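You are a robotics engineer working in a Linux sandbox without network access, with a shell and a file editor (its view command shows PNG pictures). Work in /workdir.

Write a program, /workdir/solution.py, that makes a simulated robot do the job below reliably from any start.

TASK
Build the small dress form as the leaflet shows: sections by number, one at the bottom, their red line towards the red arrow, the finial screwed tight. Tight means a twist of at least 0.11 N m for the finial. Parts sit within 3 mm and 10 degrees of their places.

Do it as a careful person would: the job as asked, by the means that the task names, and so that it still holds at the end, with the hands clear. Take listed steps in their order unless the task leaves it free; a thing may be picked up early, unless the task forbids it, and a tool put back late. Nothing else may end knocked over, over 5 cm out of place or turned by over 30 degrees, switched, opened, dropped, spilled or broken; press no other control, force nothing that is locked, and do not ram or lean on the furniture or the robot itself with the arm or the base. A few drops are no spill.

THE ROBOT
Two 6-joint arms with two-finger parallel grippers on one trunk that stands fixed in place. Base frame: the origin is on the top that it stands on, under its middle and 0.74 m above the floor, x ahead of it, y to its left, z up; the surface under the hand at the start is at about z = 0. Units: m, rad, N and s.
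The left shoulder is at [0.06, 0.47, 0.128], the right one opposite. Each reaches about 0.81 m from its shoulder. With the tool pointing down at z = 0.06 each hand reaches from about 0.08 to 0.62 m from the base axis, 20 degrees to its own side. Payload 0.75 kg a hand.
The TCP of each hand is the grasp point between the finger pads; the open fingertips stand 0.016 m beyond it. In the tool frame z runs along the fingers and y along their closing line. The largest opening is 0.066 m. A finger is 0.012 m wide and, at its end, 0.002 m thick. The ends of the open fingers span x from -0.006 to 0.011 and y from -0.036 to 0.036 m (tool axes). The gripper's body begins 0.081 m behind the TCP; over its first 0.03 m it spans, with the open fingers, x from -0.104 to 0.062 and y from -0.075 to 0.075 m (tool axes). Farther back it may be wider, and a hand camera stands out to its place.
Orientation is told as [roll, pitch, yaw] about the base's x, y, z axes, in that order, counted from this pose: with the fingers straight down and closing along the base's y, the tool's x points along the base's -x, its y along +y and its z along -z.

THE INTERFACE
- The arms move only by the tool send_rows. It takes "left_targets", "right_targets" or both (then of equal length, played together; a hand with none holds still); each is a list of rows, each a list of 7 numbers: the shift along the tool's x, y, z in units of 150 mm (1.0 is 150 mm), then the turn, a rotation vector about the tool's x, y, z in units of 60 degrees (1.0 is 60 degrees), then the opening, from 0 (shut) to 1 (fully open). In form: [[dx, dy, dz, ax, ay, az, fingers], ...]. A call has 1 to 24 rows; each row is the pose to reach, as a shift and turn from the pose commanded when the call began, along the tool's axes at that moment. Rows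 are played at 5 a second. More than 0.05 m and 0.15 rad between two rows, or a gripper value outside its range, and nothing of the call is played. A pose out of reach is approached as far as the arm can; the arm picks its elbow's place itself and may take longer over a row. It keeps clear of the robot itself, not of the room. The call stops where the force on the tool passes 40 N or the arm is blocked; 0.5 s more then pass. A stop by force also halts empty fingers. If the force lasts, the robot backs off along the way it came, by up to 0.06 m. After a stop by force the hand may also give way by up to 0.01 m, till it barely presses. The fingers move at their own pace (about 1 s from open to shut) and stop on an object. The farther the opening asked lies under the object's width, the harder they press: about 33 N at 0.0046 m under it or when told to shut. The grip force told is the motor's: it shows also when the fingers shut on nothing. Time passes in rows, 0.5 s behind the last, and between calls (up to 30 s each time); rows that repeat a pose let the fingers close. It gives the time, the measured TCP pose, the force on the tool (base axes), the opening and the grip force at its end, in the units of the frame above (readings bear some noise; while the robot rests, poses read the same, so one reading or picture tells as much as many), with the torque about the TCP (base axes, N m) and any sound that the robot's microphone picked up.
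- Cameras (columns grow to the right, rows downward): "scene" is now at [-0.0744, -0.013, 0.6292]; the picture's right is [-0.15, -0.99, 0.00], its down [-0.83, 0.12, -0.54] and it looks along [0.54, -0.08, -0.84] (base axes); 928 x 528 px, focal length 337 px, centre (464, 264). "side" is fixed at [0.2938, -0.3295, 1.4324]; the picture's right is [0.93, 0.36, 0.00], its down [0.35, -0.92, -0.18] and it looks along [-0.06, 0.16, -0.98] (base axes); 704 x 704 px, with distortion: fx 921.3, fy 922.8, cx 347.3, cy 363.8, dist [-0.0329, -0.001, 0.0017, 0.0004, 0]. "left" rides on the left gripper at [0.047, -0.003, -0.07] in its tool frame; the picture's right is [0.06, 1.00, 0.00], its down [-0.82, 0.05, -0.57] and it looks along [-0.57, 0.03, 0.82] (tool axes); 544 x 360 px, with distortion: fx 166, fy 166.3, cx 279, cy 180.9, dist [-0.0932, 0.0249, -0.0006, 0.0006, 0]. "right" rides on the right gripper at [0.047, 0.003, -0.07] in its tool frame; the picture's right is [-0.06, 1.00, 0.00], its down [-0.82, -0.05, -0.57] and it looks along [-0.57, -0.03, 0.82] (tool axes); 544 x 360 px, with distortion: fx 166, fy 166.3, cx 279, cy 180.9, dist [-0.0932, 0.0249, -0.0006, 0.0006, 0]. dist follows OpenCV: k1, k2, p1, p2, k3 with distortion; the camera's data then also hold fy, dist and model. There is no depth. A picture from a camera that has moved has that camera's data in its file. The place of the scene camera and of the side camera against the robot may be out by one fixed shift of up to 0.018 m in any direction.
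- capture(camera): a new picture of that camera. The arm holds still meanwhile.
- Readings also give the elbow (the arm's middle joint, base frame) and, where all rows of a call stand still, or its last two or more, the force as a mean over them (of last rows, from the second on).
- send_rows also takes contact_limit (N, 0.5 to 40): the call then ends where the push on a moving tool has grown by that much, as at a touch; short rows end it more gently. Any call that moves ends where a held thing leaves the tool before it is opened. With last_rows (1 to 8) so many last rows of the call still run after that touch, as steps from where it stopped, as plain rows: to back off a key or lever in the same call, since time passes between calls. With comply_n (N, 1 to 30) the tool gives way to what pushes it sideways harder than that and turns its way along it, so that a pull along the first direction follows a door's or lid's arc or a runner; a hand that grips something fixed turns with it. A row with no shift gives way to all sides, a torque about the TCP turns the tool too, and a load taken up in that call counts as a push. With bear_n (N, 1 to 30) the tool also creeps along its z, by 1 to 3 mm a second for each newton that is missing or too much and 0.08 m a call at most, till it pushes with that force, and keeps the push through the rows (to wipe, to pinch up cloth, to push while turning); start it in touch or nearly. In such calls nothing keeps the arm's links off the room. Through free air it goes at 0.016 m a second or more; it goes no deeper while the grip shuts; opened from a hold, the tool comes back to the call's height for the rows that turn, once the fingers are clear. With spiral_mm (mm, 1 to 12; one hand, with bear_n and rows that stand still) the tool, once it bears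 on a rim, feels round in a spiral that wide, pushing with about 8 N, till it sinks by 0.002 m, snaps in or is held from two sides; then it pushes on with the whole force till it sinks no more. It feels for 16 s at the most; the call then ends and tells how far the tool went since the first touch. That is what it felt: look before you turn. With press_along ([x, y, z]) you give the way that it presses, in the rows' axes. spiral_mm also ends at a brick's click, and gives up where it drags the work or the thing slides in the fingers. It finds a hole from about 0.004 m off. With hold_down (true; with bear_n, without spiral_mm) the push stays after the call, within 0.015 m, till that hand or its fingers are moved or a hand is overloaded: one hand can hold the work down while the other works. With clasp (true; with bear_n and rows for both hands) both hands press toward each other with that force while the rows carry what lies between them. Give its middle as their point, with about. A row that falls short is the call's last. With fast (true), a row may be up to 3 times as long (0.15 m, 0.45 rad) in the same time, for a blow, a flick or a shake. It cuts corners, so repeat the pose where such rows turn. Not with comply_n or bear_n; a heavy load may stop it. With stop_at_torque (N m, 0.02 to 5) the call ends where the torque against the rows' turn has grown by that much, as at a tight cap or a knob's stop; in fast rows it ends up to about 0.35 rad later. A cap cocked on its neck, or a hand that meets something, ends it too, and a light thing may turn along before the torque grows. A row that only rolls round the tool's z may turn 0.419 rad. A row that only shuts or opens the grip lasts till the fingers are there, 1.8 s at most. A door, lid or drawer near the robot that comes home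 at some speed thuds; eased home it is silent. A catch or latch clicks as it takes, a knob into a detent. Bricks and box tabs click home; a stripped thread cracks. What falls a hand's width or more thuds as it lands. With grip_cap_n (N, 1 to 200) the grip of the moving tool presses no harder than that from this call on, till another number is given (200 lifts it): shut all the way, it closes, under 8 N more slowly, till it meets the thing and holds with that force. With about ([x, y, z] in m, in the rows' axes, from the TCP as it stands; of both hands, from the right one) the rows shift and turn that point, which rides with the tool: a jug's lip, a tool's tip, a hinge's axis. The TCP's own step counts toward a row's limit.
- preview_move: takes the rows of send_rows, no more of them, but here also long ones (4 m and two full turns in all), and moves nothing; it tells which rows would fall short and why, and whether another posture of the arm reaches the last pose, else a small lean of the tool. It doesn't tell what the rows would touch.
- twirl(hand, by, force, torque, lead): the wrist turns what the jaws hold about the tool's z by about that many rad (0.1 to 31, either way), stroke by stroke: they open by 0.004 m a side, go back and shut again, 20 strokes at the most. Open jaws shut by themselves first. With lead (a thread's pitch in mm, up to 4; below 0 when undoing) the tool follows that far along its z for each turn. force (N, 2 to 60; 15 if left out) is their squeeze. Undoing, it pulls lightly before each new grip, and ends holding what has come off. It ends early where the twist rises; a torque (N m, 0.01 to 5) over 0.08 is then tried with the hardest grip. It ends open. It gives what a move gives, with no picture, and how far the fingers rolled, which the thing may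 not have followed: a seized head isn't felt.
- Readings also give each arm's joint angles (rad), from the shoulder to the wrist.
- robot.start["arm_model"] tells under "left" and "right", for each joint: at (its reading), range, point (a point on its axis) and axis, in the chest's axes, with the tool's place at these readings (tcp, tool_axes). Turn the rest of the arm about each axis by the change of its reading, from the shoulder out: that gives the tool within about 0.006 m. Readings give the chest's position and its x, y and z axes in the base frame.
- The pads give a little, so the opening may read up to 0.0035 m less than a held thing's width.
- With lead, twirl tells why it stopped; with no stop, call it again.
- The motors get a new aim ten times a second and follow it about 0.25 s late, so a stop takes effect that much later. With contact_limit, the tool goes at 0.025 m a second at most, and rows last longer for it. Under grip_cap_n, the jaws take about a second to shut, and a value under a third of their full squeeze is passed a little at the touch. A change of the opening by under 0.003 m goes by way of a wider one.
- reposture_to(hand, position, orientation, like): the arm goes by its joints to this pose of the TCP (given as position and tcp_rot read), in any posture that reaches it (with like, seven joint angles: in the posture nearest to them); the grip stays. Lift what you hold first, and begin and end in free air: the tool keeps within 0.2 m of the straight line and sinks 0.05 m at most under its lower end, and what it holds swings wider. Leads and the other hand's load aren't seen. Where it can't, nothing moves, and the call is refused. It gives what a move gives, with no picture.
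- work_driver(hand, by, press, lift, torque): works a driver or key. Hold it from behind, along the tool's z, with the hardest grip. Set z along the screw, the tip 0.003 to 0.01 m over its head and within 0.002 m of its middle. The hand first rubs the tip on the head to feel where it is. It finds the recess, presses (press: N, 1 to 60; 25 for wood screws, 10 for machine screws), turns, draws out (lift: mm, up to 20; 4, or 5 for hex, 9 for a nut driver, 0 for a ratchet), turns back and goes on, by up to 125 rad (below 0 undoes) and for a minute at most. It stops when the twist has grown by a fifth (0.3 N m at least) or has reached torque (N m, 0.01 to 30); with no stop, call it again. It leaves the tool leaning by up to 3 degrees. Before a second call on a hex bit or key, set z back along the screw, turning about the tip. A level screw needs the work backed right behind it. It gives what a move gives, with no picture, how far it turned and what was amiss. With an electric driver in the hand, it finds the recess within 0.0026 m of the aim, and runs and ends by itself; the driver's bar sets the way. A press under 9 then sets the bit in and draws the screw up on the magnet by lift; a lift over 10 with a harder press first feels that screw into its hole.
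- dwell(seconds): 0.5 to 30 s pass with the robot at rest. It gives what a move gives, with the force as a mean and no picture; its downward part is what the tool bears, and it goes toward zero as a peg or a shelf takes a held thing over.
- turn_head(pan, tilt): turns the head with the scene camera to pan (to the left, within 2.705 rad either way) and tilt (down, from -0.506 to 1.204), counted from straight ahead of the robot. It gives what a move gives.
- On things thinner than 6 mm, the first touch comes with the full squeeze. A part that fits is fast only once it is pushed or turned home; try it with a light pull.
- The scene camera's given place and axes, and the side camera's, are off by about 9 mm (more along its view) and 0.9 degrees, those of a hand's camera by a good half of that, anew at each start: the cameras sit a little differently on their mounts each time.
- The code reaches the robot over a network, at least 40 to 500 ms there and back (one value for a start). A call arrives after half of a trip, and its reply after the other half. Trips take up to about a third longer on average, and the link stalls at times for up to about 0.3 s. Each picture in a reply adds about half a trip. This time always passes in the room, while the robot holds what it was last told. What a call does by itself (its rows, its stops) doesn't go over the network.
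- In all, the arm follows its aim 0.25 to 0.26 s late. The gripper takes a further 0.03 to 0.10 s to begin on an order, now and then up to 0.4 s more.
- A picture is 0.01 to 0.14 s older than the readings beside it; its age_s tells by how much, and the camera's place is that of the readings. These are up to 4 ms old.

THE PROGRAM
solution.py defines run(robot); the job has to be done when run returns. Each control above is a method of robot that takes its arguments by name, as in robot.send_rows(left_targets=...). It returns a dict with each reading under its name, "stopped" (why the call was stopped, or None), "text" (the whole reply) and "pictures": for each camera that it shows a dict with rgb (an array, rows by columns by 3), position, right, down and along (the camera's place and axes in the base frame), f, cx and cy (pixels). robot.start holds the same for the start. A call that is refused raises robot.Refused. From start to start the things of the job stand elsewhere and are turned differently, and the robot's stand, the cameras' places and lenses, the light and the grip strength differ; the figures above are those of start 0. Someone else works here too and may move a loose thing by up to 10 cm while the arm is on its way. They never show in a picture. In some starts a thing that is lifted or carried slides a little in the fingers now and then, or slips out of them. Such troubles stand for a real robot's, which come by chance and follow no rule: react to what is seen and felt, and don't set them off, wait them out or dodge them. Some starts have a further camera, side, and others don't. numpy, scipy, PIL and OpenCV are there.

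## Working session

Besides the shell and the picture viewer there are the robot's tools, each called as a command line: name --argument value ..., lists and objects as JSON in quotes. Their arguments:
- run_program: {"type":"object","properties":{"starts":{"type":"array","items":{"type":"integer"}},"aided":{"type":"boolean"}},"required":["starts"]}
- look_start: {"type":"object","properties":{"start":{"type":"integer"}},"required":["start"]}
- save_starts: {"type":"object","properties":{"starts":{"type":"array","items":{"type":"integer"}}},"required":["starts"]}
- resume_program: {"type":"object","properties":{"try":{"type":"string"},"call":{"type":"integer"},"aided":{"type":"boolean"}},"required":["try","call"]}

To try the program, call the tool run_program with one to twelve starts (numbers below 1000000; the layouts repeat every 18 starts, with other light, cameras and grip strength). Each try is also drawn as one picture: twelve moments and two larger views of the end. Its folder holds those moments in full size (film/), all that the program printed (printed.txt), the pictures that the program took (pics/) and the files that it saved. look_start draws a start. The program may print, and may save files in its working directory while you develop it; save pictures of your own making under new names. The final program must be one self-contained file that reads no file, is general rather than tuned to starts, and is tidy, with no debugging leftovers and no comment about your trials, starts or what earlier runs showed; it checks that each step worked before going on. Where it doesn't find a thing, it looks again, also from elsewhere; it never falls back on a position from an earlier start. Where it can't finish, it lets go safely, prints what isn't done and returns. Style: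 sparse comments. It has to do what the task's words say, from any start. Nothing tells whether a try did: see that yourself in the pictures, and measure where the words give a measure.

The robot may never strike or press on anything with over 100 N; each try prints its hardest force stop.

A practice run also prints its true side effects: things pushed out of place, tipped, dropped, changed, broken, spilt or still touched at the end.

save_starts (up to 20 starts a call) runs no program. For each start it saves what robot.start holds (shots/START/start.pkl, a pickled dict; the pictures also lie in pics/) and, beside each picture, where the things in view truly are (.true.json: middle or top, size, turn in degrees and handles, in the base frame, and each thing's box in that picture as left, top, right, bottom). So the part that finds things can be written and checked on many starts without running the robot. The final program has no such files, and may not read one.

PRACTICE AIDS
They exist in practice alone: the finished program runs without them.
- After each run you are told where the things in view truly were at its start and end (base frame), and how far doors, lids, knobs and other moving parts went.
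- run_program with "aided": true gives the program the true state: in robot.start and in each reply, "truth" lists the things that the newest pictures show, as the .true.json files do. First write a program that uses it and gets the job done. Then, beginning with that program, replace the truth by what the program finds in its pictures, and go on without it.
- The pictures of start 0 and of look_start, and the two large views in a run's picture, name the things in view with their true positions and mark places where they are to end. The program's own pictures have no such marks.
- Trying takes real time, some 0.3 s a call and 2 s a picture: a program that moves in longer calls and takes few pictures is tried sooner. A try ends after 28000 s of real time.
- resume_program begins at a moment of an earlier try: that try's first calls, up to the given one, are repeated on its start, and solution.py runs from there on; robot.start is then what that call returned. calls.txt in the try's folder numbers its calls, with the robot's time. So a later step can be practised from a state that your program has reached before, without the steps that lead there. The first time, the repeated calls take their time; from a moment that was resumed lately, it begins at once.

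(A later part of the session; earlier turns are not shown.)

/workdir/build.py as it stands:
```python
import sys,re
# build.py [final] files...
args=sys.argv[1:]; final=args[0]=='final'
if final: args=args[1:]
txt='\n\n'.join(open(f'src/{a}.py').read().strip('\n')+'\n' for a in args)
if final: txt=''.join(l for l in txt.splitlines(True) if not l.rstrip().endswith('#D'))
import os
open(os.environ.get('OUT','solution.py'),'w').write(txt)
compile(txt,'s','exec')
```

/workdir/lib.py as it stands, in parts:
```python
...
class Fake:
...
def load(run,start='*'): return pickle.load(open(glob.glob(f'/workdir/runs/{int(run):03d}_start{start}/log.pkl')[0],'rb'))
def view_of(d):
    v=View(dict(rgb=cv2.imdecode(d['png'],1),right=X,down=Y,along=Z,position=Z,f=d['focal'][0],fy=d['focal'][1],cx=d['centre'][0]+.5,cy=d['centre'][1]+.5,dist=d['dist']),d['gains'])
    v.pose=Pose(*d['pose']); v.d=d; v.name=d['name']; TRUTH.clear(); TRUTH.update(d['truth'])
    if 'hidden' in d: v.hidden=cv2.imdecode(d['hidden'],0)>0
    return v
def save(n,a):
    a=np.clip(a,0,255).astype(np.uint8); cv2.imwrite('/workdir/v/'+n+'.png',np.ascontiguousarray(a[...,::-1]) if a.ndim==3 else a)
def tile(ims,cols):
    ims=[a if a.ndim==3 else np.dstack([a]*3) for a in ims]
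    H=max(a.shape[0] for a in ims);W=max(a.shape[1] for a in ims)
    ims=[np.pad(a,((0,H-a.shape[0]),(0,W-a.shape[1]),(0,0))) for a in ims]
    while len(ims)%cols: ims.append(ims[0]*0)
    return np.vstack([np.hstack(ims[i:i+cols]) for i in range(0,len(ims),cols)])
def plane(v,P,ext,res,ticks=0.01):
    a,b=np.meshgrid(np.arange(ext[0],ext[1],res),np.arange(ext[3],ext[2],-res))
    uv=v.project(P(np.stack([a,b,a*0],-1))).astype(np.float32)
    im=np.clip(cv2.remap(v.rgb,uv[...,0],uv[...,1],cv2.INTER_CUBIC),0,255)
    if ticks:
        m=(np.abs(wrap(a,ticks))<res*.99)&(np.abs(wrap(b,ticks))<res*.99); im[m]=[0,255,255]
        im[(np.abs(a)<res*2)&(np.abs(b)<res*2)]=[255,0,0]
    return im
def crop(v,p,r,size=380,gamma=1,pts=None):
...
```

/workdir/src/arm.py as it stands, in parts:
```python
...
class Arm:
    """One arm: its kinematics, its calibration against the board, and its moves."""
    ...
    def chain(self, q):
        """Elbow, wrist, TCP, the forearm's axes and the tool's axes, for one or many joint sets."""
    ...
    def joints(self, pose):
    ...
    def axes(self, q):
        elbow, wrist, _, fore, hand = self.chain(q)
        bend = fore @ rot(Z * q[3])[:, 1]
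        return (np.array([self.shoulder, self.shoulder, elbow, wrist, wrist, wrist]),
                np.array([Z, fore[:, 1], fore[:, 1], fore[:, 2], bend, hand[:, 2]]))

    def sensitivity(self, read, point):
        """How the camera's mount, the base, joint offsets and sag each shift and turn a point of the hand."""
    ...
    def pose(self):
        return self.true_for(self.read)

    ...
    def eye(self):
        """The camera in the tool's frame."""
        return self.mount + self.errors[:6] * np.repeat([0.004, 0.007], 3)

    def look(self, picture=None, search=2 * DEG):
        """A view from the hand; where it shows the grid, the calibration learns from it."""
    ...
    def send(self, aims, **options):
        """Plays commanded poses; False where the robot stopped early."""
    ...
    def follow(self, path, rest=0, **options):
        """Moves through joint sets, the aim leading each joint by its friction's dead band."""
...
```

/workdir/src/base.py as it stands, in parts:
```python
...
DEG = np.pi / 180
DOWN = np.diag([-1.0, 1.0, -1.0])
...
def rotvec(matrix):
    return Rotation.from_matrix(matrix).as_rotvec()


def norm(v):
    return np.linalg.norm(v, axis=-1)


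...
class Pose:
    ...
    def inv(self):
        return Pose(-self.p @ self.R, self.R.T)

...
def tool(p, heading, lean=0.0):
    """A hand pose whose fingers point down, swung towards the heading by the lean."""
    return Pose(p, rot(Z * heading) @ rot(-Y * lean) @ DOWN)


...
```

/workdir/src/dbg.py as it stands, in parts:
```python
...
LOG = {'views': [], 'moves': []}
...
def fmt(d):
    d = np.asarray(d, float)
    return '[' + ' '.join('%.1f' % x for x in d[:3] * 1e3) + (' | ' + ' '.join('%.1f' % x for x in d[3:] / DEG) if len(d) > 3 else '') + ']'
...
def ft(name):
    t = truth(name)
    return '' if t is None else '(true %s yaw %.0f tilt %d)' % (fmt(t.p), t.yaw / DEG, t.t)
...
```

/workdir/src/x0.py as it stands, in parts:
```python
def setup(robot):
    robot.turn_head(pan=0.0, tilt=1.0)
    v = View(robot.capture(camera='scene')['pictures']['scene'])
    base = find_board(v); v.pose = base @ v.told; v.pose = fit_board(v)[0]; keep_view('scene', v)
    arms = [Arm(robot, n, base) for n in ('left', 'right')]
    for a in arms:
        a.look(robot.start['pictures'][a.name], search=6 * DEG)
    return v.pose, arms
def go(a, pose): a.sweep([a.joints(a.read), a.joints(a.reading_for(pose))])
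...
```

```bash
cd /workdir && cat > t5.py <<'E'
from lib import *
for n in ('left','right'):
    A=[];B=[]
    for s in range(38):
        f=Fake(s);a=Arm(f,n,Pose())
        A.append(np.r_[a.mount.p,rotvec(a.mount.R)]*1e3)
        q=np.array(f.start[n+'_joint angles'])[[0,1,3,4,5,6]]
        B.append((a.joints(a.read)-q)*1e3 if 1 else 0)
    A=np.array(A);print(A.mean(0),A.std(0));print(A[:6]);print(np.array(B)[:6])
print(f.start['arm_model']['left']);print(f.start['text'])
E
python3 t5.py
```

```text
[  47.27   -2.8   -68.96 -490.02 -461.48 1459.61] [0.69 0.42 0.46 1.31 1.05 1.07]
[[  47.91   -3.01  -69.21 -489.81 -461.41 1460.34]
 [  46.66   -2.81  -69.11 -491.8  -461.5  1459.58]
 [  47.32   -2.23  -69.21 -489.67 -461.86 1459.1 ]
 [  47.12   -3.18  -69.28 -488.76 -461.91 1460.95]
 [  46.79   -2.54  -69.26 -489.49 -461.17 1460.62]
 [  47.58   -2.18  -68.96 -490.22 -462.56 1458.4 ]]
[[-1785.06    -0.22     0.86     0.59    -0.06 -1774.98]
 [-1295.25    -0.71     1.3     -3.07    -0.   -1291.53]
 [-1720.32    -1.07    -0.2      0.39    -0.93 -1715.17]
 [-1428.09    -0.97     2.1      0.5      0.73 -1420.01]
 [-1165.35    -2.01     1.32     1.21    -2.97 -1159.24]
 [-1358.12    -0.11    -0.06     2.32     0.45 -1351.1 ]]
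[  47.21    2.91  -69.7  -469.19 -497.47 1574.38] [0.91 0.61 0.73 0.96 1.16 1.13]
[[  47.22    1.89  -69.91 -469.16 -497.37 1574.79]
 [  47.54    3.61  -70.09 -470.08 -496.91 1575.97]
 [  48.18    2.81  -70.01 -468.   -497.13 1575.2 ]
 [  46.89    2.55  -70.18 -468.69 -496.87 1576.26]
 [  47.97    3.31  -69.92 -469.87 -498.33 1574.62]
 [  47.82    2.44  -69.8  -470.78 -498.32 1572.42]]
[[ 1.28  0.52 -0.4  -0.52  0.46  1.11]
 [ 0.62  3.63 -5.12 -2.12  1.96  0.52]
 [ 1.11  0.17  0.33 -0.74 -0.27  0.84]
 [ 0.79  1.89 -2.79 -2.67  0.69  0.65]
 [-0.27  1.64 -4.75 -0.42  2.35 -0.45]
 [ 0.83 -1.12  0.02 -0.75 -1.91  0.97]]
{'at': [0.65799, -0.06615, 0.0, 1.41145, 0.00105, 1.80921, 0.65485], 'range': [[-3.05433, 3.05433], [-1.81514, 1.22173], [0.0, 0.0], [0.03491, 3.10669], [-3.05433, 3.05433], [-1.8326, 2.19911], [-3.05433, 3.05433]], 'point': [[0.06, 0.47, -0.048], [0.06, 0.47, 0.0], [0.06, 0.47, 0.0], [0.0913, 0.4458, 0.3033], [0.2456, 0.3266, 0.348], [0.3227, 0.267, 0.3704], [0.3216, 0.2677, 0.2656]], 'axis': [[0.0, 0.0, -1.0], [0.6115, 0.7913, 0.0], [0.0, 0.0, 0.0], [0.6115, 0.7913, 0.0], [-0.7713, 0.596, -0.2235], [0.6116, 0.7911, -0.001], [0.0109, -0.0072, 0.9999]], 'slides': [False, False, False, False, False, False, False], 'tcp': [0.3206, 0.2684, 0.1706], 'tool_axes': [[-0.9999, 0.0024, 0.0101], [0.0025, 1.0, 0.0071], [-0.0101, 0.0072, -0.9999]]}
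clock: 0.0
left_position: [0.3206, 0.2685, 0.2987]
left_tcp_rot: [0.007, 0.01, -0.002]
left_force: [-0.7, -0.6, 0.1]
left_torque: [0.0, 0.06, 0.0]
left_finger_gap: 0.066
left_gripper_force: 0.1
left_joint angles: [0.658, -0.066, 0.0, 1.412, 0.002, 1.81, 0.654]
left_elbow: [0.0911, 0.4461, 0.4311]
right_position: [0.2888, -0.0063, 0.2197]
right_tcp_rot: [-0.016, 0.008, 0.003]
right_force: [-1.2, -2.8, -0.6]
right_torque: [0.04, -0.06, 0.05]
right_finger_gap: 0.066
right_gripper_force: 0.0
right_joint angles: [1.112, 0.693, 0.0, 0.543, 0.002, 1.923, 1.108]
right_elbow: [0.165, -0.257, 0.321]
chest position: [0.0, -0.0002, 0.1281]
chest axes: [[1.0, 0.0, 0.0], [0.0, 1.0, 0.0], [0.0, 0.0, 1.0]]
head pan, tilt: [-0.058, 1.014]
```

```bash
cd /workdir && cat > src/x1.py <<'E'
def main(robot):
    sp, arms = setup(robot)
    a = arms[0]; out = []
    def rec():
        r1 = a.reply; r2 = robot.dwell(seconds=0.5); p = robot.capture(camera='left')['pictures']['left']; r3 = robot.dwell(seconds=0.5)
        v = a.look(p, search=6 * DEG)
        out.append([[r['left_' + k] for k in ('position', 'tcp_rot', 'joint angles')] for r in (r1, r2, r3)] + [(v.told.p, v.told.R), LOG['views'][-1]['fit']])
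    for p, h, l in (((-0.05, 0.32, 0.2), 0, 0), ((-0.03, 0.3, 0.12), 190, 0), ((-0.03, 0.3, 0.12), -70, 0), ((-0.07, 0.2, 0.12), 90, 45), ((-0.09, 0.03, 0.12), 90, 0), ((-0.07, 0.05, 0.27), 90, 30)):
        go(a, tool(np.array(p), -h * DEG, l * DEG)); rec()
    for d in ((0, 0, 0), (2, 0, 0), (4, 0, 0), (4, 2, 0), (4, 4, 0), (2, 4, 0), (0, 2, 0), (0, 0, -2), (0, 0, -4), (0, 0, -8)):
        go(a, tool(np.array((-0.05, 0.1, 0.12)) + np.array(d) / 1e3, -90 * DEG, 40 * DEG)); rec()
    LOG['out'] = out; LOG['start'] = {k: v for k, v in robot.start.items() if k != 'pictures'}
E
python3 build.py base dbg arm x0 x1
```

```text
(no output)
```

run_program --starts '[8]' --aided true

```text
start 8: the program ran to its end; ended at 99 s after 69 calls; force stops 0; side effects: none; picture: runs/009_start8/film.png
truly, at the start (base frame, m): wooden spacer middle [0.201, -0.324, 0.029], turned 134.0 degrees; thigh section middle [0.355, -0.205, 0.02], turned 125.0 degrees; hip section middle [0.214, 0.233, 0.02], turned 115.0 degrees; belly section middle [0.349, -0.107, 0.02], turned 173.0 degrees; waist section middle [0.411, 0.461, 0.02], turned -82.0 degrees; rib section middle [0.257, -0.234, 0.02], turned -105.0 degrees; bust section middle [0.206, 0.386, 0.02], turned -168.0 degrees; shoulder section middle [0.197, -0.064, 0.02], turned -176.0 degrees; neck piece middle [0.352, 0.269, 0.018], turned -51.0 degrees; square pole middle [0.402, 0.21, 0.133], turned -90.0 degrees; finial middle [0.349, -0.311, 0.025], turned 42.0 degrees; form foot middle [0.282, 0.05, 0.026], turned -90.0 degrees; dress form kit board middle [0.332, 0.05, 0.022], turned -90.0 degrees
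truly, at the end (base frame, m): wooden spacer middle [0.201, -0.324, 0.029], turned 134.0 degrees; thigh section middle [0.355, -0.205, 0.02], turned 125.0 degrees; hip section middle [0.214, 0.233, 0.02], turned 115.0 degrees; belly section middle [0.349, -0.107, 0.02], turned 173.0 degrees; waist section middle [0.411, 0.461, 0.02], turned -82.0 degrees; rib section middle [0.257, -0.234, 0.02], turned -105.0 degrees; bust section middle [0.206, 0.386, 0.02], turned -168.0 degrees; shoulder section middle [0.197, -0.064, 0.02], turned -176.0 degrees; neck piece middle [0.352, 0.269, 0.018], turned -51.0 degrees; square pole middle [0.402, 0.21, 0.133], turned -90.0 degrees; finial middle [0.349, -0.311, 0.025], turned 42.0 degrees; form foot middle [0.282, 0.05, 0.026], turned -90.0 degrees; dress form kit board middle [0.332, 0.05, 0.022], turned -90.0 degrees; dress form leaflet middle [0.62, -0.019, 0.133], turned -91.0 degrees
   2     1s v1 left look [12.3 0.8 -0.2 | -5.2 1.8 3.1] rest [0.0 0.0 0.1 | -0.0 0.0 0.0]
   2     1s v2 right look [42.0 9.8 -3.7 | -0.1 1.2 -1.7] rest [0.0 0.1 0.0 | 0.0 0.0 -0.0]
   6     7s v3 left look [0.8 -2.0 -0.2 | 0.1 0.2 0.1] rest [0.1 -0.2 0.1 | 0.0 0.0 0.0]
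  11    19s v4 left look [7.7 3.4 -0.0 | -0.6 0.2 0.0] rest [0.2 -0.4 0.1 | -0.0 0.1 -0.1]
  16    33s v5 left look [0.3 -1.8 0.0 | 0.4 0.3 0.0] rest [0.1 -0.9 -0.0 | 0.2 0.2 0.0]
  21    44s v6 left look [-1.2 3.1 -0.4 | 0.1 0.5 0.0] rest [0.1 0.2 0.1 | -0.0 -0.0 -0.0]
  25    50s v7 left look [2.0 -1.3 -0.6 | 0.1 0.0 -0.0] rest [0.4 -0.6 -0.1 | -0.0 -0.0 -0.0]
  29    56s v8 left look [1.5 1.8 -1.2 | -0.4 0.1 -0.0] rest [0.5 0.4 -0.4 | -0.2 0.0 0.0]
  33    61s v9 left look [-0.1 -0.2 -0.8 | -0.1 -0.0 -0.3] rest [-0.1 -0.0 -0.6 | -0.0 -0.0 -0.2]
  37    65s v10 left look [-0.2 -0.0 -0.7 | -0.0 -0.1 -0.2] rest [-0.2 -0.0 -0.6 | -0.0 -0.0 -0.2]
  41    69s v11 left look [-0.0 0.1 -0.6 | -0.1 -0.0 -0.1] rest [-0.0 0.1 -0.5 | -0.0 -0.0 -0.1]
  45    73s v12 left look [-0.3 0.1 -0.5 | -0.1 -0.0 -0.1] rest [-0.2 0.1 -0.4 | -0.1 -0.0 -0.1]
  49    78s v13 left look [-0.1 0.1 -0.3 | -0.0 -0.0 -0.1] rest [-0.1 0.0 -0.2 | -0.0 -0.0 -0.1]
  53    82s v14 left look [-0.3 0.2 -0.4 | -0.0 0.0 -0.1] rest [-0.3 0.1 -0.3 | -0.0 0.0 -0.1]
  57    86s v15 left look [-0.0 -0.3 -0.3 | -0.0 -0.0 -0.1] rest [-0.0 -0.3 -0.2 | -0.0 -0.0 -0.1]
  61    90s v16 left look [-0.2 0.1 -0.5 | -0.0 -0.0 -0.1] rest [-0.2 0.1 -0.4 | -0.0 -0.0 -0.1]
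  65    94s v17 left look [-0.1 0.1 -0.2 | -0.0 -0.0 -0.1] rest [-0.1 0.1 -0.2 | -0.0 -0.0 -0.1]
  69    99s v18 left look [-0.1 -0.2 -0.0 | 0.0 -0.0 -0.1] rest [-0.1 -0.2 -0.0 | -0.0 -0.0 -0.1]
```

```bash
cd /workdir && cat > t5.py <<'E'
from lib import *
L=load(9);f=Fake(8);a=Arm(f,'left',Pose())
def P(r): return Pose(r[0],Rotation.from_euler('xyz',r[1]).as_matrix()@DOWN)
def F(r):
    q=np.array(r[2])[[0,1,3,4,5,6]]*[-1,1,1,-1,1,-1]; c=a.chain(q); return Pose(c[2],c[4])
np.set_printoptions(precision=1)
for r1,r2,r3,told,fit in L['out']:
    T=Pose(*told)
    print('r2-r1',(P(r2)-P(r1))[:3]*1e3,'r3-r2',(P(r3)-P(r2))*1e3,'FK',(F(r2)-P(r2))*1e3,'mount',((P(r2).inv@T)-a.mount)*1e3)
print([o[2][2] for o in L['out'][-2:]],[o[1][2] for o in L['out'][-2:]],[o[0][2] for o in L['out'][-2:]])
E
python3 t5.py
```

```text
r2-r1 [-0.6  0.4 -1. ] r3-r2 [-0.1  0.1 -0.1  2.  -0.1  1. ] FK [ 0.1 -0.3  0.1  0.5  1.8 -0.3] mount [-0.2  0.1 -0.4 -1.3  1.3 -1.6]
r2-r1 [ 0.2 -0.1 -0.4] r3-r2 [ 0.   0.2 -0.2  0.   0.   0. ] FK [ 0.5  0.   0.2  0.6 -1.4  0.2] mount [ 0.1 -0.7 -0.   1.5 -0.2 -0.8]
r2-r1 [-0.1  0.1  0. ] r3-r2 [-0.2  0.   0.   1.8 -0.9 -2. ] FK [-0.1 -0.4  0.2  0.2  0.2 -2.9] mount [-0.  -0.1 -0.2 -0.5 -1.6  0.2]
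r2-r1 [-0.1  0.  -0.1] r3-r2 [0.  0.1 0.  0.  0.  0. ] FK [ 0.1  0.1  0.1  2.  -0.1 -1. ] mount [ 1.1 -0.1 -1.1  0.6  0.7 -0.6]
r2-r1 [ 1.1 -0.5 -0.1] r3-r2 [ 0.1 -0.1  0.1  0.   0.   0. ] FK [-0.2  0.1  0.7 -0.2  1.2 -1.7] mount [ 0.5 -0.3 -0.4  1.4 -0.1 -0.7]
r2-r1 [-0.1  0.3  0.5] r3-r2 [-0.1  0.1  0.   0.   0.   0. ] FK [ 0.4 -0.2 -0.1  1.6 -0.8 -0.2] mount [ 1.1 -0.2 -0.4  0.3  1.2 -1.4]
r2-r1 [-0.3  0.2 -0.5] r3-r2 [-0.1  0.1  0.   0.   0.   0. ] FK [ 0.7 -0.1  0.4  0.5 -1.   0.3] mount [ 0.7 -0.2 -0.8  0.6  0.9 -0.3]
r2-r1 [0.2 0.1 0.2] r3-r2 [ 0.2 -0.2  0.2 -0.1 -0.8  0.6] FK [ 0.3  0.1  0.   1.   0.3 -0.6] mount [ 1.1 -0.2 -0.7  0.3  0.7 -1. ]
r2-r1 [ 0.4 -0.2 -0.5] r3-r2 [ 0.3 -0.1  0.3 -0.1 -0.8  0.6] FK [ 0.1 -0.4  0.1  0.7  0.7 -1.4] mount [ 0.8 -0.2 -0.7  0.3  0.5 -0.9]
r2-r1 [-0.2  0.2  0. ] r3-r2 [-0.1  0.2  0.   0.   0.   0. ] FK [ 0.1  0.1  0.3 -0.1 -1.5 -2.8] mount [ 1.3  0.1 -0.8  0.9  0.3 -0.3]
r2-r1 [ 0.1 -0.2  0.9] r3-r2 [-0.1  0.1  0.1  0.   0.   0. ] FK [ 0.3  0.4  0.3  1.9 -0.8 -1.2] mount [ 1.  -0.1 -0.8  1.1  1.4 -1.1]
r2-r1 [-0.2  0.   0. ] r3-r2 [-0.2  0.1  0.   0.   0.   0. ] FK [ 0.8  0.1  0.3  1.1 -2.3  0.4] mount [ 0.9  0.  -0.7 -0.8  1.4 -0.9]
r2-r1 [-1.1 -0.4  0.6] r3-r2 [-0.2  0.1 -0.1  2.  -0.3  0. ] FK [ 0.4 -0.3 -0.2  1.7 -1.4 -0.3] mount [ 1.3 -0.3 -0.7 -0.6  1.8 -1.4]
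r2-r1 [ 0.2 -0.4  0.1] r3-r2 [ 0.  -0.4  0.2 -0.   0.  -1. ] FK [ 0.3 -0.   0.5  0.3 -0.8 -1.2] mount [ 0.6  0.  -0.7  1.3  0.2 -0.6]
r2-r1 [ 0.8  0.5 -0.2] r3-r2 [-0.1  0.2 -0.3  0.2  1.6  1.8] FK [-0.3  0.3 -0.3  2.  -0.8 -1.4] mount [ 1.1 -0.4 -0.7 -0.3  0.8 -2.2]
r2-r1 [ 0.1 -0.2 -0.1] r3-r2 [-0.1  0.1 -0.2  0.   0.   0. ] FK [ 0.8  0.2  0.2  0.7 -2.   2.2] mount [ 1.2 -0.3 -0.7 -0.7  1.1 -1.1]
[[0.747, -0.042, 0.0, 2.189, 0.77, 0.712, -1.484], [0.75, -0.033, 0.0, 2.19, 0.77, 0.71, -1.491]] [[0.747, -0.042, 0.0, 2.189, 0.768, 0.712, -1.484], [0.75, -0.033, 0.0, 2.189, 0.77, 0.71, -1.491]] [[0.75, -0.042, 0.0, 2.187, 0.764, 0.712, -1.482], [0.75, -0.033, 0.0, 2.189, 0.768, 0.712, -1.487]]
```

```bash
cd /workdir && cat >> t5.py <<'E'
print()
base=Pose(*L['views'][-1]['base']); a=Arm(f,'left',base)
for mode in ('told','read','fk'):
    S=[];E=[]
    for r1,r2,r3,told,fit in L['out'][:9]:
        rd=base@{'told':Pose(*told)@a.mount.inv,'read':P(r2),'fk':Pose(P(r2).p,F(r2).R)}[mode]
        S.append(rd);E.append(Pose(*fit[:2]))
    a.errors*=0
    W=1/np.array([.0005]*3+[.002]*3)
    for it in range(4):
        J=[];r=[]
        for rd,e in zip(S,E):
            a.read=rd; J.append(a.sensitivity(rd,(rd@a.mount).p)*W[:,None]); r.append((e-a.pose@a.eye)*W)
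        J=np.vstack(J);r=np.concatenate(r)
        a.errors=a.errors+np.linalg.solve(J.T@J+np.eye(J.shape[1]),J.T@r-a.errors)
    print(mode,np.sqrt((r**2).mean()),a.errors);print(r.reshape(-1,6)/W*1e3)
E
python3 t5.py | tail -n 31
```

```text
told 1.0594583131548614 [ 0.8 -0.5  0.3 -0.3 -0.3 -0.2  0.8  0.1 -1.3  1.3 -0.3  0.4 -2.8 -0.7 -0.9 -0.1 -0.4  0.5 -0.7]
[[ 0.3  0.5  0.  -1.   2.2  1.1]
 [-0.8 -0.   0.3 -1.7 -4.5 -0.2]
 [ 0.5 -0.6  0.1  2.1  2.9  1.6]
 [-0.5  0.2  0.7  0.6  2.1  0.9]
 [ 0.  -1.   0.2  0.4 -0.9  0.7]
 [ 1.2  1.4 -0.6 -6.4  2.   0.6]
 [-0.2 -0.2 -0.4 -0.4 -0.7 -2.2]
 [-0.3 -0.2 -0.5 -0.1 -1.1 -2.2]
 [-0.2 -0.1 -0.5 -0.6 -0.8 -2. ]]
read 1.119559720492365 [ 0.9 -0.5  0.1 -0.2 -0.4 -0.1  0.7  0.1 -1.6  1.4 -0.2  0.2 -2.7 -0.7 -1.  -0.1 -0.   0.6 -0.6]
[[ 0.5  0.3  0.  -0.2  2.5  1.9]
 [-0.9  0.   0.1 -1.7 -5.6  0. ]
 [ 0.3 -0.8 -0.   2.7  2.9  0.7]
 [-0.4  0.4  0.7  0.4  1.4  0.6]
 [-0.1 -1.   0.1  0.5  0.4  0.8]
 [ 1.2  1.6 -0.6 -6.4  1.9  1.2]
 [-0.2 -0.3 -0.2 -0.4 -0.7 -2.6]
 [-0.3 -0.1 -0.6 -0.3 -1.1 -1.9]
 [-0.1 -0.2 -0.4 -0.9 -0.7 -1.8]]
fk 1.1717424455295646 [ 0.9 -0.5  0.1 -0.3 -0.5 -0.2  0.7  0.1 -1.8  1.4 -0.2  0.3 -2.7 -0.7 -1.  -0.1 -0.1  0.7 -0.7]
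[[ 0.5  0.3 -0.  -0.7  1.8  1.5]
 [-0.9 -0.   0.1 -1.5 -4.9 -1.1]
 [ 0.4 -0.8 -0.   2.3  2.9  2.7]
 [-0.4  0.5  0.6 -0.4  1.3  0.9]
 [-0.2 -1.2  0.3  1.5 -0.4  1.7]
 [ 1.2  1.6 -0.7 -7.   2.6  0.6]
 [-0.1 -0.3 -0.2 -0.  -0.1 -3.8]
 [-0.3 -0.1 -0.6 -0.2 -1.6 -2.1]
 [-0.2 -0.2 -0.4 -0.5 -1.6 -1.2]]
```

```bash
cd /workdir
cat > src/x1.py <<'E'
def main(robot):
    rng = np.random.default_rng(0)
    B = np.array([3, 11, 9, 5, 5, 5]) / 1000
    for n in ('left', 'right'):
        a = Arm(robot, n, Pose())
        go(a, tool((0.28, 0.32 * a.side, 0.25), 0))
        go(a, tool((0.25, 0.03 * a.side, 0.14 if n == 'left' else 0.28), -a.side * 90 * DEG, 56 * DEG))
        P0 = a.aim
        for name, A, N, h in (('none', 0, 2, 1), ('a', 2, 12, 1), ('b', 3, 20, 1), ('c', 1.6, 10, 2), ('d', 5, 20, 1)):
            out = []
            for k in range(7):
                T = P0 + rng.uniform(-0.003, 0.003, 3); q = a.joints(T)
                seq = [q + B * A * (1 - i / N) * (-1) ** i for i in range(N) for _ in range(h)] + [q] * 3
                _, _, p, _, R = a.chain(seq)
                a.send(list(map(Pose, p, R))); out.append(a.read - T)
            out = np.array(out); print(n, name, fmt(out.mean(0)), 'sd', (out.std(0) * 1e3).round(2))
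        go(a, tool((0.28, 0.32 * a.side, 0.25), 0))
E
python3 build.py base dbg arm x0 x1
```

```text
(no output)
```

run_program --starts '[8,3]' --aided true

```text
start 8: the program crashed; ended at 46 s after 17 calls; force stops 0; side effects: none; picture: runs/010_start8/film.png
truly, at the start (base frame, m): wooden spacer middle [0.201, -0.324, 0.029], turned 134.0 degrees; thigh section middle [0.355, -0.205, 0.02], turned 125.0 degrees; hip section middle [0.214, 0.233, 0.02], turned 115.0 degrees; belly section middle [0.349, -0.107, 0.02], turned 173.0 degrees; waist section middle [0.411, 0.461, 0.02], turned -82.0 degrees; rib section middle [0.257, -0.234, 0.02], turned -105.0 degrees; bust section middle [0.206, 0.386, 0.02], turned -168.0 degrees; shoulder section middle [0.197, -0.064, 0.02], turned -176.0 degrees; neck piece middle [0.352, 0.269, 0.018], turned -51.0 degrees; square pole middle [0.402, 0.21, 0.133], turned -90.0 degrees; finial middle [0.349, -0.311, 0.025], turned 42.0 degrees; form foot middle [0.282, 0.05, 0.026], turned -90.0 degrees; dress form kit board middle [0.332, 0.05, 0.022], turned -90.0 degrees
truly, at the end (base frame, m): wooden spacer middle [0.201, -0.324, 0.029], turned 134.0 degrees; thigh section middle [0.355, -0.205, 0.02], turned 125.0 degrees; hip section middle [0.214, 0.233, 0.02], turned 115.0 degrees; belly section middle [0.349, -0.107, 0.02], turned 173.0 degrees; waist section middle [0.411, 0.461, 0.02], turned -82.0 degrees; rib section middle [0.257, -0.234, 0.02], turned -105.0 degrees; bust section middle [0.206, 0.386, 0.02], turned -168.0 degrees; shoulder section middle [0.197, -0.064, 0.02], turned -176.0 degrees; neck piece middle [0.352, 0.269, 0.018], turned -51.0 degrees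; square pole middle [0.402, 0.21, 0.133], turned -90.0 degrees; finial middle [0.349, -0.311, 0.025], turned 42.0 degrees; form foot middle [0.282, 0.05, 0.026], turned -90.0 degrees; dress form kit board middle [0.332, 0.05, 0.022], turned -90.0 degrees; dress form leaflet middle [0.62, -0.019, 0.133], turned -91.0 degrees
left none [1.1 -0.1 -1.0 | 0.3 -0.1 -0.1] sd [0.98 1.15 2.77 4.23 4.33 0.99]
left a [0.2 0.5 -4.0 | 0.7 0.0 -0.1] sd [0.35 0.78 1.45 4.44 2.6  0.97]
Traceback (most recent call last):
  File "solution.py", line 473, in run
    try: main(Spy(robot))
         ~~~~^^^^^^^^^^^^
  File "solution.py", line 491, in main
    a.send(list(map(Pose, p, R))); out.append(a.read - T)
    ~~~~~~^^^^^^^^^^^^^^^^^^^^^^^
  File "solution.py", line 399, in send
    self.take(self.robot.send_rows(**{f'{self.name}_targets': rows}, **options))
              ~~~~~~~~~~~~~~~~~~~~^^^^^^^^^^^^^^^^^^^^^^^^^^^^^^^^^^^^^^^^^^^^^
  File "solution.py", line 257, in f
    r = getattr(s.r, n)(**k); s.see(r)
Refused: row 2 steps farther than a row can; nothing moved

start 3: the program crashed; ended at 42 s after 17 calls; force stops 0; side effects: none; picture: runs/010_start3/film.png
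truly, at the start (base frame, m): wooden spacer middle [0.345, -0.291, 0.029], turned -141.0 degrees; thigh section middle [0.381, -0.203, 0.02], turned 120.0 degrees; hip section middle [0.307, 0.157, 0.02], turned -131.0 degrees; belly section middle [0.437, -0.092, 0.02], turned 69.0 degrees; waist section middle [0.483, 0.303, 0.018], turned -175.0 degrees; rib section middle [0.238, -0.262, 0.02], turned -164.0 degrees; bust section middle [0.242, 0.327, 0.02], turned 26.0 degrees; shoulder section middle [0.255, -0.163, 0.02], turned -38.0 degrees; neck piece middle [0.167, 0.031, 0.009], turned 3.0 degrees; square pole middle [0.402, 0.16, 0.133], turned -90.0 degrees; finial middle [0.412, -0.455, 0.014], turned 0.0 degrees; form foot middle [0.282, 0.0, 0.026], turned -90.0 degrees; dress form kit board middle [0.332, 0.0, 0.022], turned -90.0 degrees; dress form leaflet middle [0.606, -0.071, 0.133], turned -91.0 degrees
truly, at the end (base frame, m): wooden spacer middle [0.345, -0.291, 0.029], turned -141.0 degrees; thigh section middle [0.381, -0.203, 0.02], turned 120.0 degrees; hip section middle [0.307, 0.157, 0.02], turned -131.0 degrees; belly section middle [0.437, -0.092, 0.02], turned 69.0 degrees; waist section middle [0.483, 0.303, 0.018], turned -175.0 degrees; rib section middle [0.238, -0.262, 0.02], turned -164.0 degrees; bust section middle [0.242, 0.327, 0.02], turned 26.0 degrees; shoulder section middle [0.255, -0.163, 0.02], turned -38.0 degrees; neck piece middle [0.167, 0.031, 0.009], turned 3.0 degrees; square pole middle [0.402, 0.16, 0.133], turned -90.0 degrees; finial middle [0.412, -0.455, 0.014], turned 0.0 degrees; form foot middle [0.282, 0.0, 0.026], turned -90.0 degrees; dress form kit board middle [0.332, 0.0, 0.022],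 turned -90.0 degrees; dress form leaflet middle [0.606, -0.071, 0.133], turned -91.0 degrees
left none [0.5 0.0 0.1 | -0.0 -0.3 -0.1] sd [1.19 1.08 2.78 5.21 3.49 1.36]
left a [0.4 1.2 -2.4 | 0.5 -0.2 -0.2] sd [0.63 0.76 1.04 3.26 1.92 2.32]
Traceback (most recent call last):
  File "solution.py", line 473, in run
    try: main(Spy(robot))
         ~~~~^^^^^^^^^^^^
  File "solution.py", line 491, in main
    a.send(list(map(Pose, p, R))); out.append(a.read - T)
    ~~~~~~^^^^^^^^^^^^^^^^^^^^^^^
  File "solution.py", line 399, in send
    self.take(self.robot.send_rows(**{f'{self.name}_targets': rows}, **options))
              ~~~~~~~~~~~~~~~~~~~~^^^^^^^^^^^^^^^^^^^^^^^^^^^^^^^^^^^^^^^^^^^^^
  File "solution.py", line 257, in f
    r = getattr(s.r, n)(**k); s.see(r)
Refused: row 2 steps farther than a row can; nothing moved
```

```bash
cd /workdir && cat > src/x1.py <<'E'
def main(robot):
    global DEAD_BAND
    rng = np.random.default_rng(0)
    for n in ('left', 'right'):
        a = Arm(robot, n, Pose())
        go(a, tool((0.28, 0.32 * a.side, 0.25), 0))
        go(a, tool((0.25, 0.03 * a.side, 0.14 if n == 'left' else 0.28), -a.side * 90 * DEG, 56 * DEG))
        P0 = a.aim
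        for name, B, w in (('all', [1.5, 8, 6, 3, 3, 3], None), ('half', [1, 6, 4, 2, 2, 2], None), ('wrist', [1.5, 8, 6, 3, 3, 3], [1, 0, 0, 1, 1, 0]), ('wr0', [0.5, 8, 6, 1.5, 1.5, 1.5], [1, 0, 0, 1, 1, 0])):
            DEAD_BAND = np.array(B) / 1e3
            out = []
            for k in range(6):
                T = P0 + rng.uniform(-0.004, 0.004, 3); e = []
                for it in range(4):
                    d = (T - a.read) * [1, 1, 1 if it == 0 else 0, 0, 0, 0]
                    if w is None or it == 0: q = a.joints(a.read + d)
                    else:
                        q = a.joints(a.read); at, ax = a.axes(q); J = np.cross(ax, a.read.p - at).T[:2] * w
                        q = q + J.T @ np.linalg.solve(J @ J.T + np.eye(2) * 1e-3, d[:2])
                    a.follow([q], rest=3); e.append(norm((T - a.read)[:2]) * 1e3)
                out.append(e)
            print(n, name, np.round(out, 1).tolist(), np.mean(out, 0).round(2))
        go(a, tool((0.28, 0.32 * a.side, 0.25), 0))
E
python3 build.py base dbg arm x0 x1
```

```text
(no output)
```

run_program --starts '[8]' --aided true

```text
start 8: the program ran to its end; ended at 335 s after 198 calls; force stops 0; side effects: none; picture: runs/011_start8/film.png
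truly, at the start (base frame, m): wooden spacer middle [0.201, -0.324, 0.029], turned 134.0 degrees; thigh section middle [0.355, -0.205, 0.02], turned 125.0 degrees; hip section middle [0.214, 0.233, 0.02], turned 115.0 degrees; belly section middle [0.349, -0.107, 0.02], turned 173.0 degrees; waist section middle [0.411, 0.461, 0.02], turned -82.0 degrees; rib section middle [0.257, -0.234, 0.02], turned -105.0 degrees; bust section middle [0.206, 0.386, 0.02], turned -168.0 degrees; shoulder section middle [0.197, -0.064, 0.02], turned -176.0 degrees; neck piece middle [0.352, 0.269, 0.018], turned -51.0 degrees; square pole middle [0.402, 0.21, 0.133], turned -90.0 degrees; finial middle [0.349, -0.311, 0.025], turned 42.0 degrees; form foot middle [0.282, 0.05, 0.026], turned -90.0 degrees; dress form kit board middle [0.332, 0.05, 0.022], turned -90.0 degrees
truly, at the end (base frame, m): wooden spacer middle [0.201, -0.324, 0.029], turned 134.0 degrees; thigh section middle [0.355, -0.205, 0.02], turned 125.0 degrees; hip section middle [0.214, 0.233, 0.02], turned 115.0 degrees; belly section middle [0.349, -0.107, 0.02], turned 173.0 degrees; waist section middle [0.411, 0.461, 0.02], turned -82.0 degrees; rib section middle [0.257, -0.234, 0.02], turned -105.0 degrees; bust section middle [0.206, 0.386, 0.02], turned -168.0 degrees; shoulder section middle [0.197, -0.064, 0.02], turned -176.0 degrees; neck piece middle [0.352, 0.269, 0.018], turned -51.0 degrees; square pole middle [0.402, 0.21, 0.133], turned -90.0 degrees; finial middle [0.349, -0.311, 0.025], turned 42.0 degrees; form foot middle [0.282, 0.05, 0.026], turned -90.0 degrees; dress form kit board middle [0.332, 0.05, 0.022], turned -90.0 degrees
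left all [[0.9, 0.7, 0.8, 0.6], [1.1, 0.6, 0.9, 2.3], [1.1, 1.8, 1.7, 0.7], [0.1, 0.1, 0.7, 0.7], [0.2, 0.4, 0.6, 0.4], [0.8, 0.3, 0.9, 1.4]] [0.7  0.65 0.93 1.  ]
left half [[0.7, 0.2, 0.5, 0.4], [0.7, 0.4, 0.1, 0.2], [2.1, 0.3, 0.5, 0.5], [0.9, 0.7, 0.8, 0.5], [0.9, 0.7, 0.5, 0.2], [0.9, 1.1, 1.0, 0.4]] [1.05 0.57 0.58 0.35]
left wrist [[0.3, 0.3, 1.2, 0.9], [1.3, 0.8, 0.9, 0.9], [1.6, 1.8, 1.1, 1.0], [0.7, 0.5, 0.6, 0.9], [1.2, 0.5, 0.5, 0.5], [0.8, 0.5, 0.2, 0.3]] [0.99 0.73 0.75 0.75]
left wr0 [[0.9, 0.9, 1.1, 0.6], [0.6, 0.6, 0.5, 0.5], [1.6, 0.3, 0.4, 0.5], [0.5, 0.8, 1.0, 0.7], [0.6, 0.7, 0.8, 0.8], [1.6, 0.9, 1.0, 0.9]] [0.96 0.7  0.8  0.66]
right all [[0.5, 1.0, 0.9, 0.4], [1.2, 0.5, 0.8, 0.7], [2.0, 1.6, 1.4, 0.2], [0.4, 0.5, 0.4, 0.5], [0.3, 0.3, 0.1, 0.1], [0.8, 0.6, 0.6, 0.9]] [0.85 0.73 0.7  0.46]
right half [[1.7, 0.9, 0.2, 0.4], [0.7, 0.2, 0.3, 0.4], [1.9, 0.6, 0.6, 0.2], [2.0, 0.9, 0.8, 0.5], [1.0, 0.8, 1.0, 0.3], [1.8, 1.1, 0.8, 0.6]] [1.52 0.73 0.63 0.4 ]
right wrist [[2.5, 1.2, 0.5, 1.0], [0.5, 0.7, 0.5, 1.0], [1.5, 0.5, 0.9, 0.1], [0.6, 0.0, 0.1, 0.2], [0.6, 0.4, 0.5, 0.9], [0.7, 0.9, 0.6, 1.1]] [1.08 0.62 0.52 0.7 ]
right wr0 [[1.1, 1.2, 0.8, 0.3], [0.4, 0.4, 0.3, 0.3], [1.3, 0.4, 0.2, 0.3], [2.6, 0.4, 0.7, 0.4], [2.1, 0.9, 0.6, 0.3], [2.5, 0.7, 0.2, 0.4]] [1.66 0.65 0.48 0.33]
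```

```bash
cd /workdir
cat > t5.py <<'E'
from lib import *
L=load(7)
for i,d in enumerate(L['views']):
    if i>16: view_of(d);print(i,d['name'],d['call'],fmt(d['pose'][0]),ft('pole'))
V=[view_of(d) for d in L['views']]
E
python3 t5.py; grep -h leaflet all.txt | head -3; python3 - <<'E'
import json,glob
for s in range(18):
    T={}
    for f in glob.glob(f'/workdir/shots/{s}/**/*.true.json',recursive=True):
        j=json.load(open(f)); j=j if isinstance(j,list) else j.get('things',j)
        for t in j: T[t['name']]=t
    b=T['dress form kit board']['centre']; l=T.get('dress form leaflet')
    print(s,b[:2],l and ([round(l['centre'][k]-b[k],3) for k in (0,1)],l['yaw'],l['size']))
E
```

```text
17 left 40 [62.4 285.4 101.9] (true [70.0 160.0 133.0] yaw -90 tilt 0)
18 left 45 [64.8 246.7 85.6] (true [70.0 160.0 133.0] yaw -90 tilt 0)
19 left 47 [64.0 246.4 85.4] (true [69.0 160.0 133.0] yaw -90 tilt 0)
20 left 49 [66.0 246.3 138.2] (true [69.0 160.0 184.0] yaw -90 tilt 1)
21 left 51 [-54.6 86.7 140.5] (true [-51.0 1.0 187.0] yaw -90 tilt 1)
22 left 56 [-53.7 88.8 123.7] (true [-50.0 3.0 170.0] yaw -90 tilt 0)
23 scene 57 [-402.7 -53.0 598.5] (true [-50.0 3.0 171.0] yaw -90 tilt 0)
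24 right 59 [-53.9 -126.0 103.9] (true [-50.0 3.0 171.0] yaw -90 tilt 0)
25 right 61 [-54.6 -77.6 64.5] (true [-50.0 3.0 172.0] yaw -90 tilt 0)
26 left 64 [-53.0 88.6 122.4] (true [-49.0 3.0 169.0] yaw -90 tilt 1)
27 right 65 [-55.5 -122.3 100.6] (true [-49.0 3.0 169.0] yaw -90 tilt 1)
28 left 67 [-53.3 87.3 113.8] (true [-51.0 2.0 166.0] yaw -88 tilt 3)
29 right 68 [-55.1 -121.8 101.1] (true [-51.0 2.0 166.0] yaw -88 tilt 3)
30 left 70 [-52.4 86.1 112.6] (true [-48.0 0.0 166.0] yaw -88 tilt 2)
31 left 72 [-55.3 93.1 97.0] (true [-109.0 -66.0 14.0] yaw -101 tilt 90)
32 scene 73 [-401.2 -52.9 599.2] (true [-109.0 -66.0 14.0] yaw -101 tilt 90)
  dress form leaflet     [0.616, 0.04, 0.133] [0.42, 0.193, 0.265] -86.0 0 [0.0, 0.265] 
  dress form leaflet     [0.565, 0.159, 0.133] [0.42, 0.193, 0.265] -92.0 0 [0.0, 0.265] 
  dress form leaflet     [0.6, 0.028, 0.133] [0.42, 0.193, 0.265] -86.0 0 [0.0, 0.265] 
0 [0.332, 0.0] ([0.284, 0.04], -86.0, [0.42, 0.193, 0.265])
1 [0.282, 0.05] ([0.283, 0.109], -92.0, [0.42, 0.193, 0.265])
2 [0.332, 0.0] ([0.268, 0.028], -86.0, [0.42, 0.193, 0.265])
3 [0.332, 0.0] ([0.274, -0.071], -91.0, [0.42, 0.193, 0.265])
4 [0.332, 0.0] ([0.275, -0.019], -94.0, [0.42, 0.193, 0.265])
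5 [0.332, 0.0] ([0.282, 0.038], -89.0, [0.42, 0.193, 0.265])
6 [0.282, 0.05] ([0.258, 0.07], -91.0, [0.42, 0.193, 0.265])
7 [0.282, -0.05] ([0.26, -0.005], -89.0, [0.42, 0.193, 0.265])
8 [0.332, 0.05] None
9 [0.332, 0.0] ([0.262, 0.053], -90.0, [0.42, 0.193, 0.265])
10 [0.332, 0.05] ([0.273, 0.027], -89.0, [0.42, 0.193, 0.265])
11 [0.332, 0.0] ([0.286, 0.029], -86.0, [0.42, 0.193, 0.265])
12 [0.332, 0.0] ([0.272, -0.062], -85.0, [0.42, 0.193, 0.265])
13 [0.332, 0.0] ([0.283, 0.031], -88.0, [0.42, 0.193, 0.265])
14 [0.282, 0.05] ([0.276, -0.002], -87.0, [0.42, 0.193, 0.265])
15 [0.332, -0.05] ([0.269, 0.005], -92.0, [0.42, 0.193, 0.265])
16 [0.282, 0.0] ([0.268, -0.002], -91.0, [0.42, 0.193, 0.265])
17 [0.282, 0.0] ([0.285, -0.006], -86.0, [0.42, 0.193, 0.265])
```

```bash
cd /workdir && cat >> t5.py <<'E'
S=[-0.05,0,0.043]
save('a',tile([V[22].rgb[::-1,::-1],crop(V[22],S,50,360,0.6),crop(V[23],S,25,360,0.6),V[24].rgb[::-1,::-1],crop(V[24],S,40,360,0.6),crop(V[25],S,50,360,0.6)],3))
E
python3 t5.py >/dev/null
```

```text
(no output)
```

View /workdir/v/a.png

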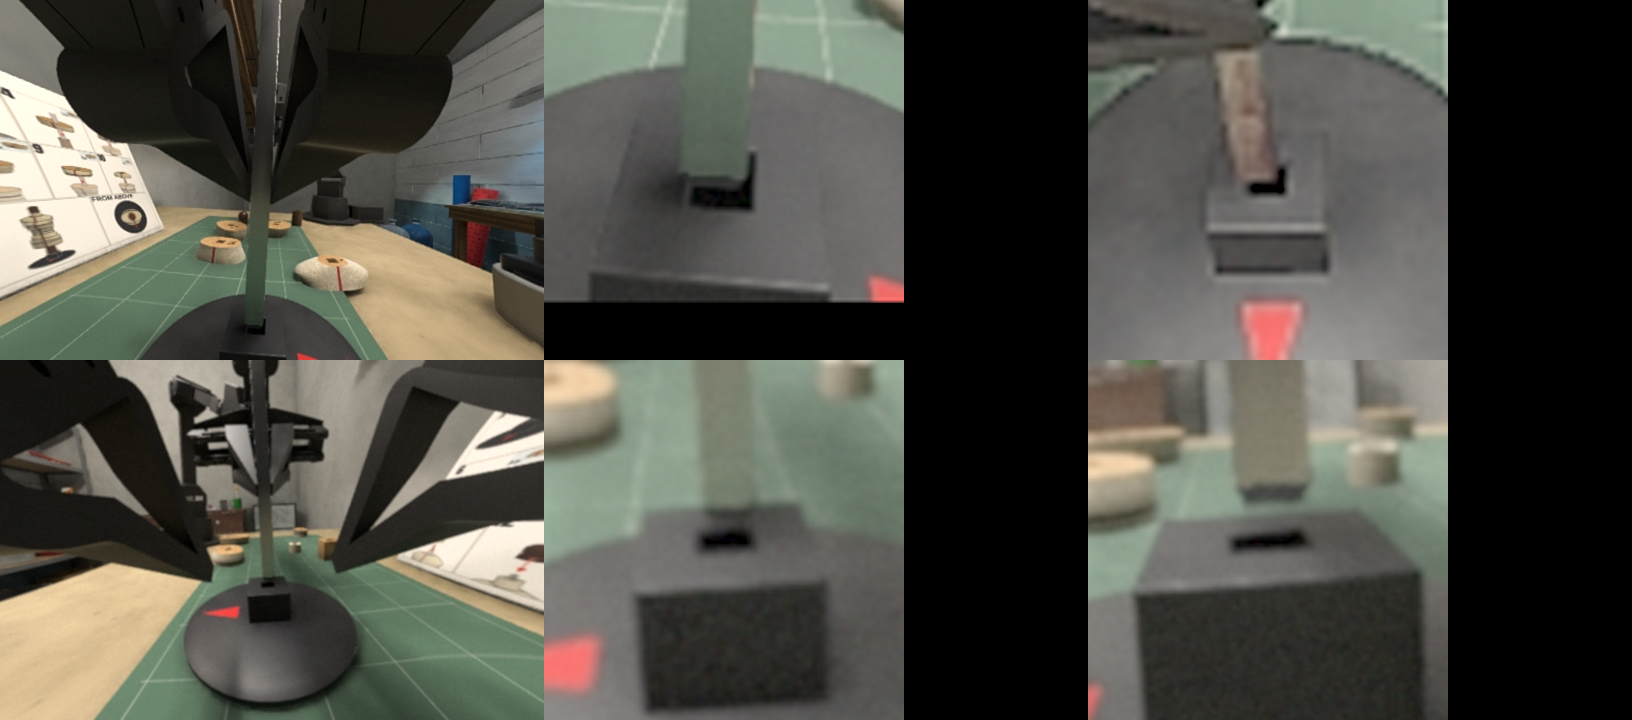

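```bash
cd /workdir && cat > t5.py <<'E'
from lib import *
ims=[]
for run,idx in ((7,(5,13)),(4,(5,13))):
  L=load(run)
  for i in idx:
    v=view_of(L['views'][i]); v.pose=Pose(*v.d['eye']); print(v.name,v.d['gap'],fmt(v.pose.p))
    last=[d for d in L['views'] if d['name']==v.name][-1]; v.pose=Pose(*last['eye'])
    for s in (-1,1):
        P=Pose([0,s*0.033,0],np.array([X,Z,-Y]).T)
        im=plane(v,P,(-0.035,0.035,-0.06,0.03),0.0002); ims.append((im/255)**0.5*255)
save('a',tile(ims,4))
E
python3 t5.py
```

```text
left 0.066 [49.7 -4.5 -65.3]
right 0.066 [41.2 6.4 -67.3]Traceback (most recent call last):
  File "/workdir/t5.py", line 6, in <module>
    v=view_of(L['views'][i]); v.pose=Pose(*v.d['eye']); print(v.name,v.d['gap'],fmt(v.pose.p))
              ~^^^^^^^^^
TypeError: list indices must be integers or slices, not str
```

View /workdir/v/a.png

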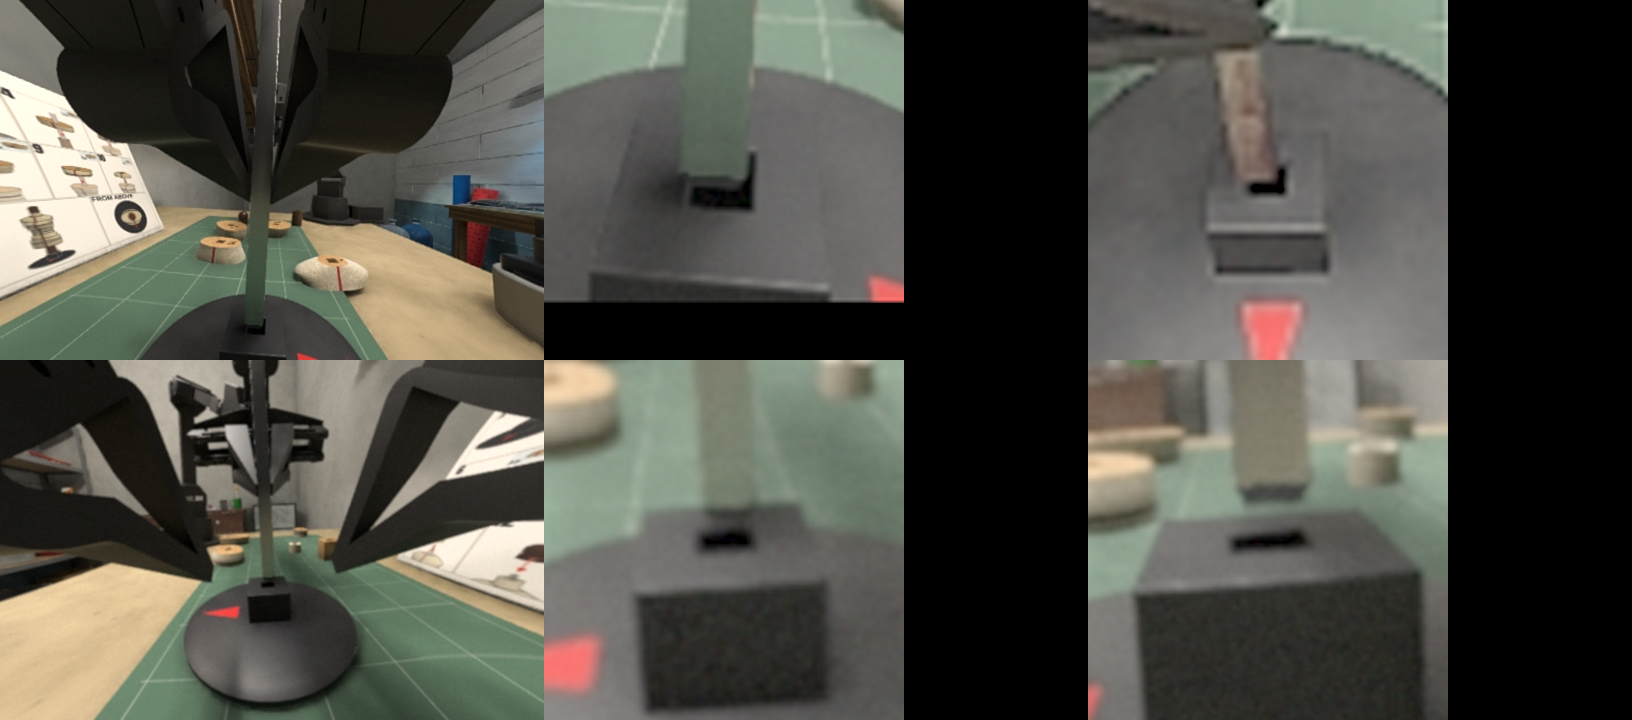

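```bash
cd /workdir && sed -i 's/((7,(5,13)),(4,(5,13)))/((7,(5,13)),)/' t5.py && python3 t5.py
```

```text
left 0.066 [49.7 -4.5 -65.3]
right 0.066 [41.2 6.4 -67.3]
```

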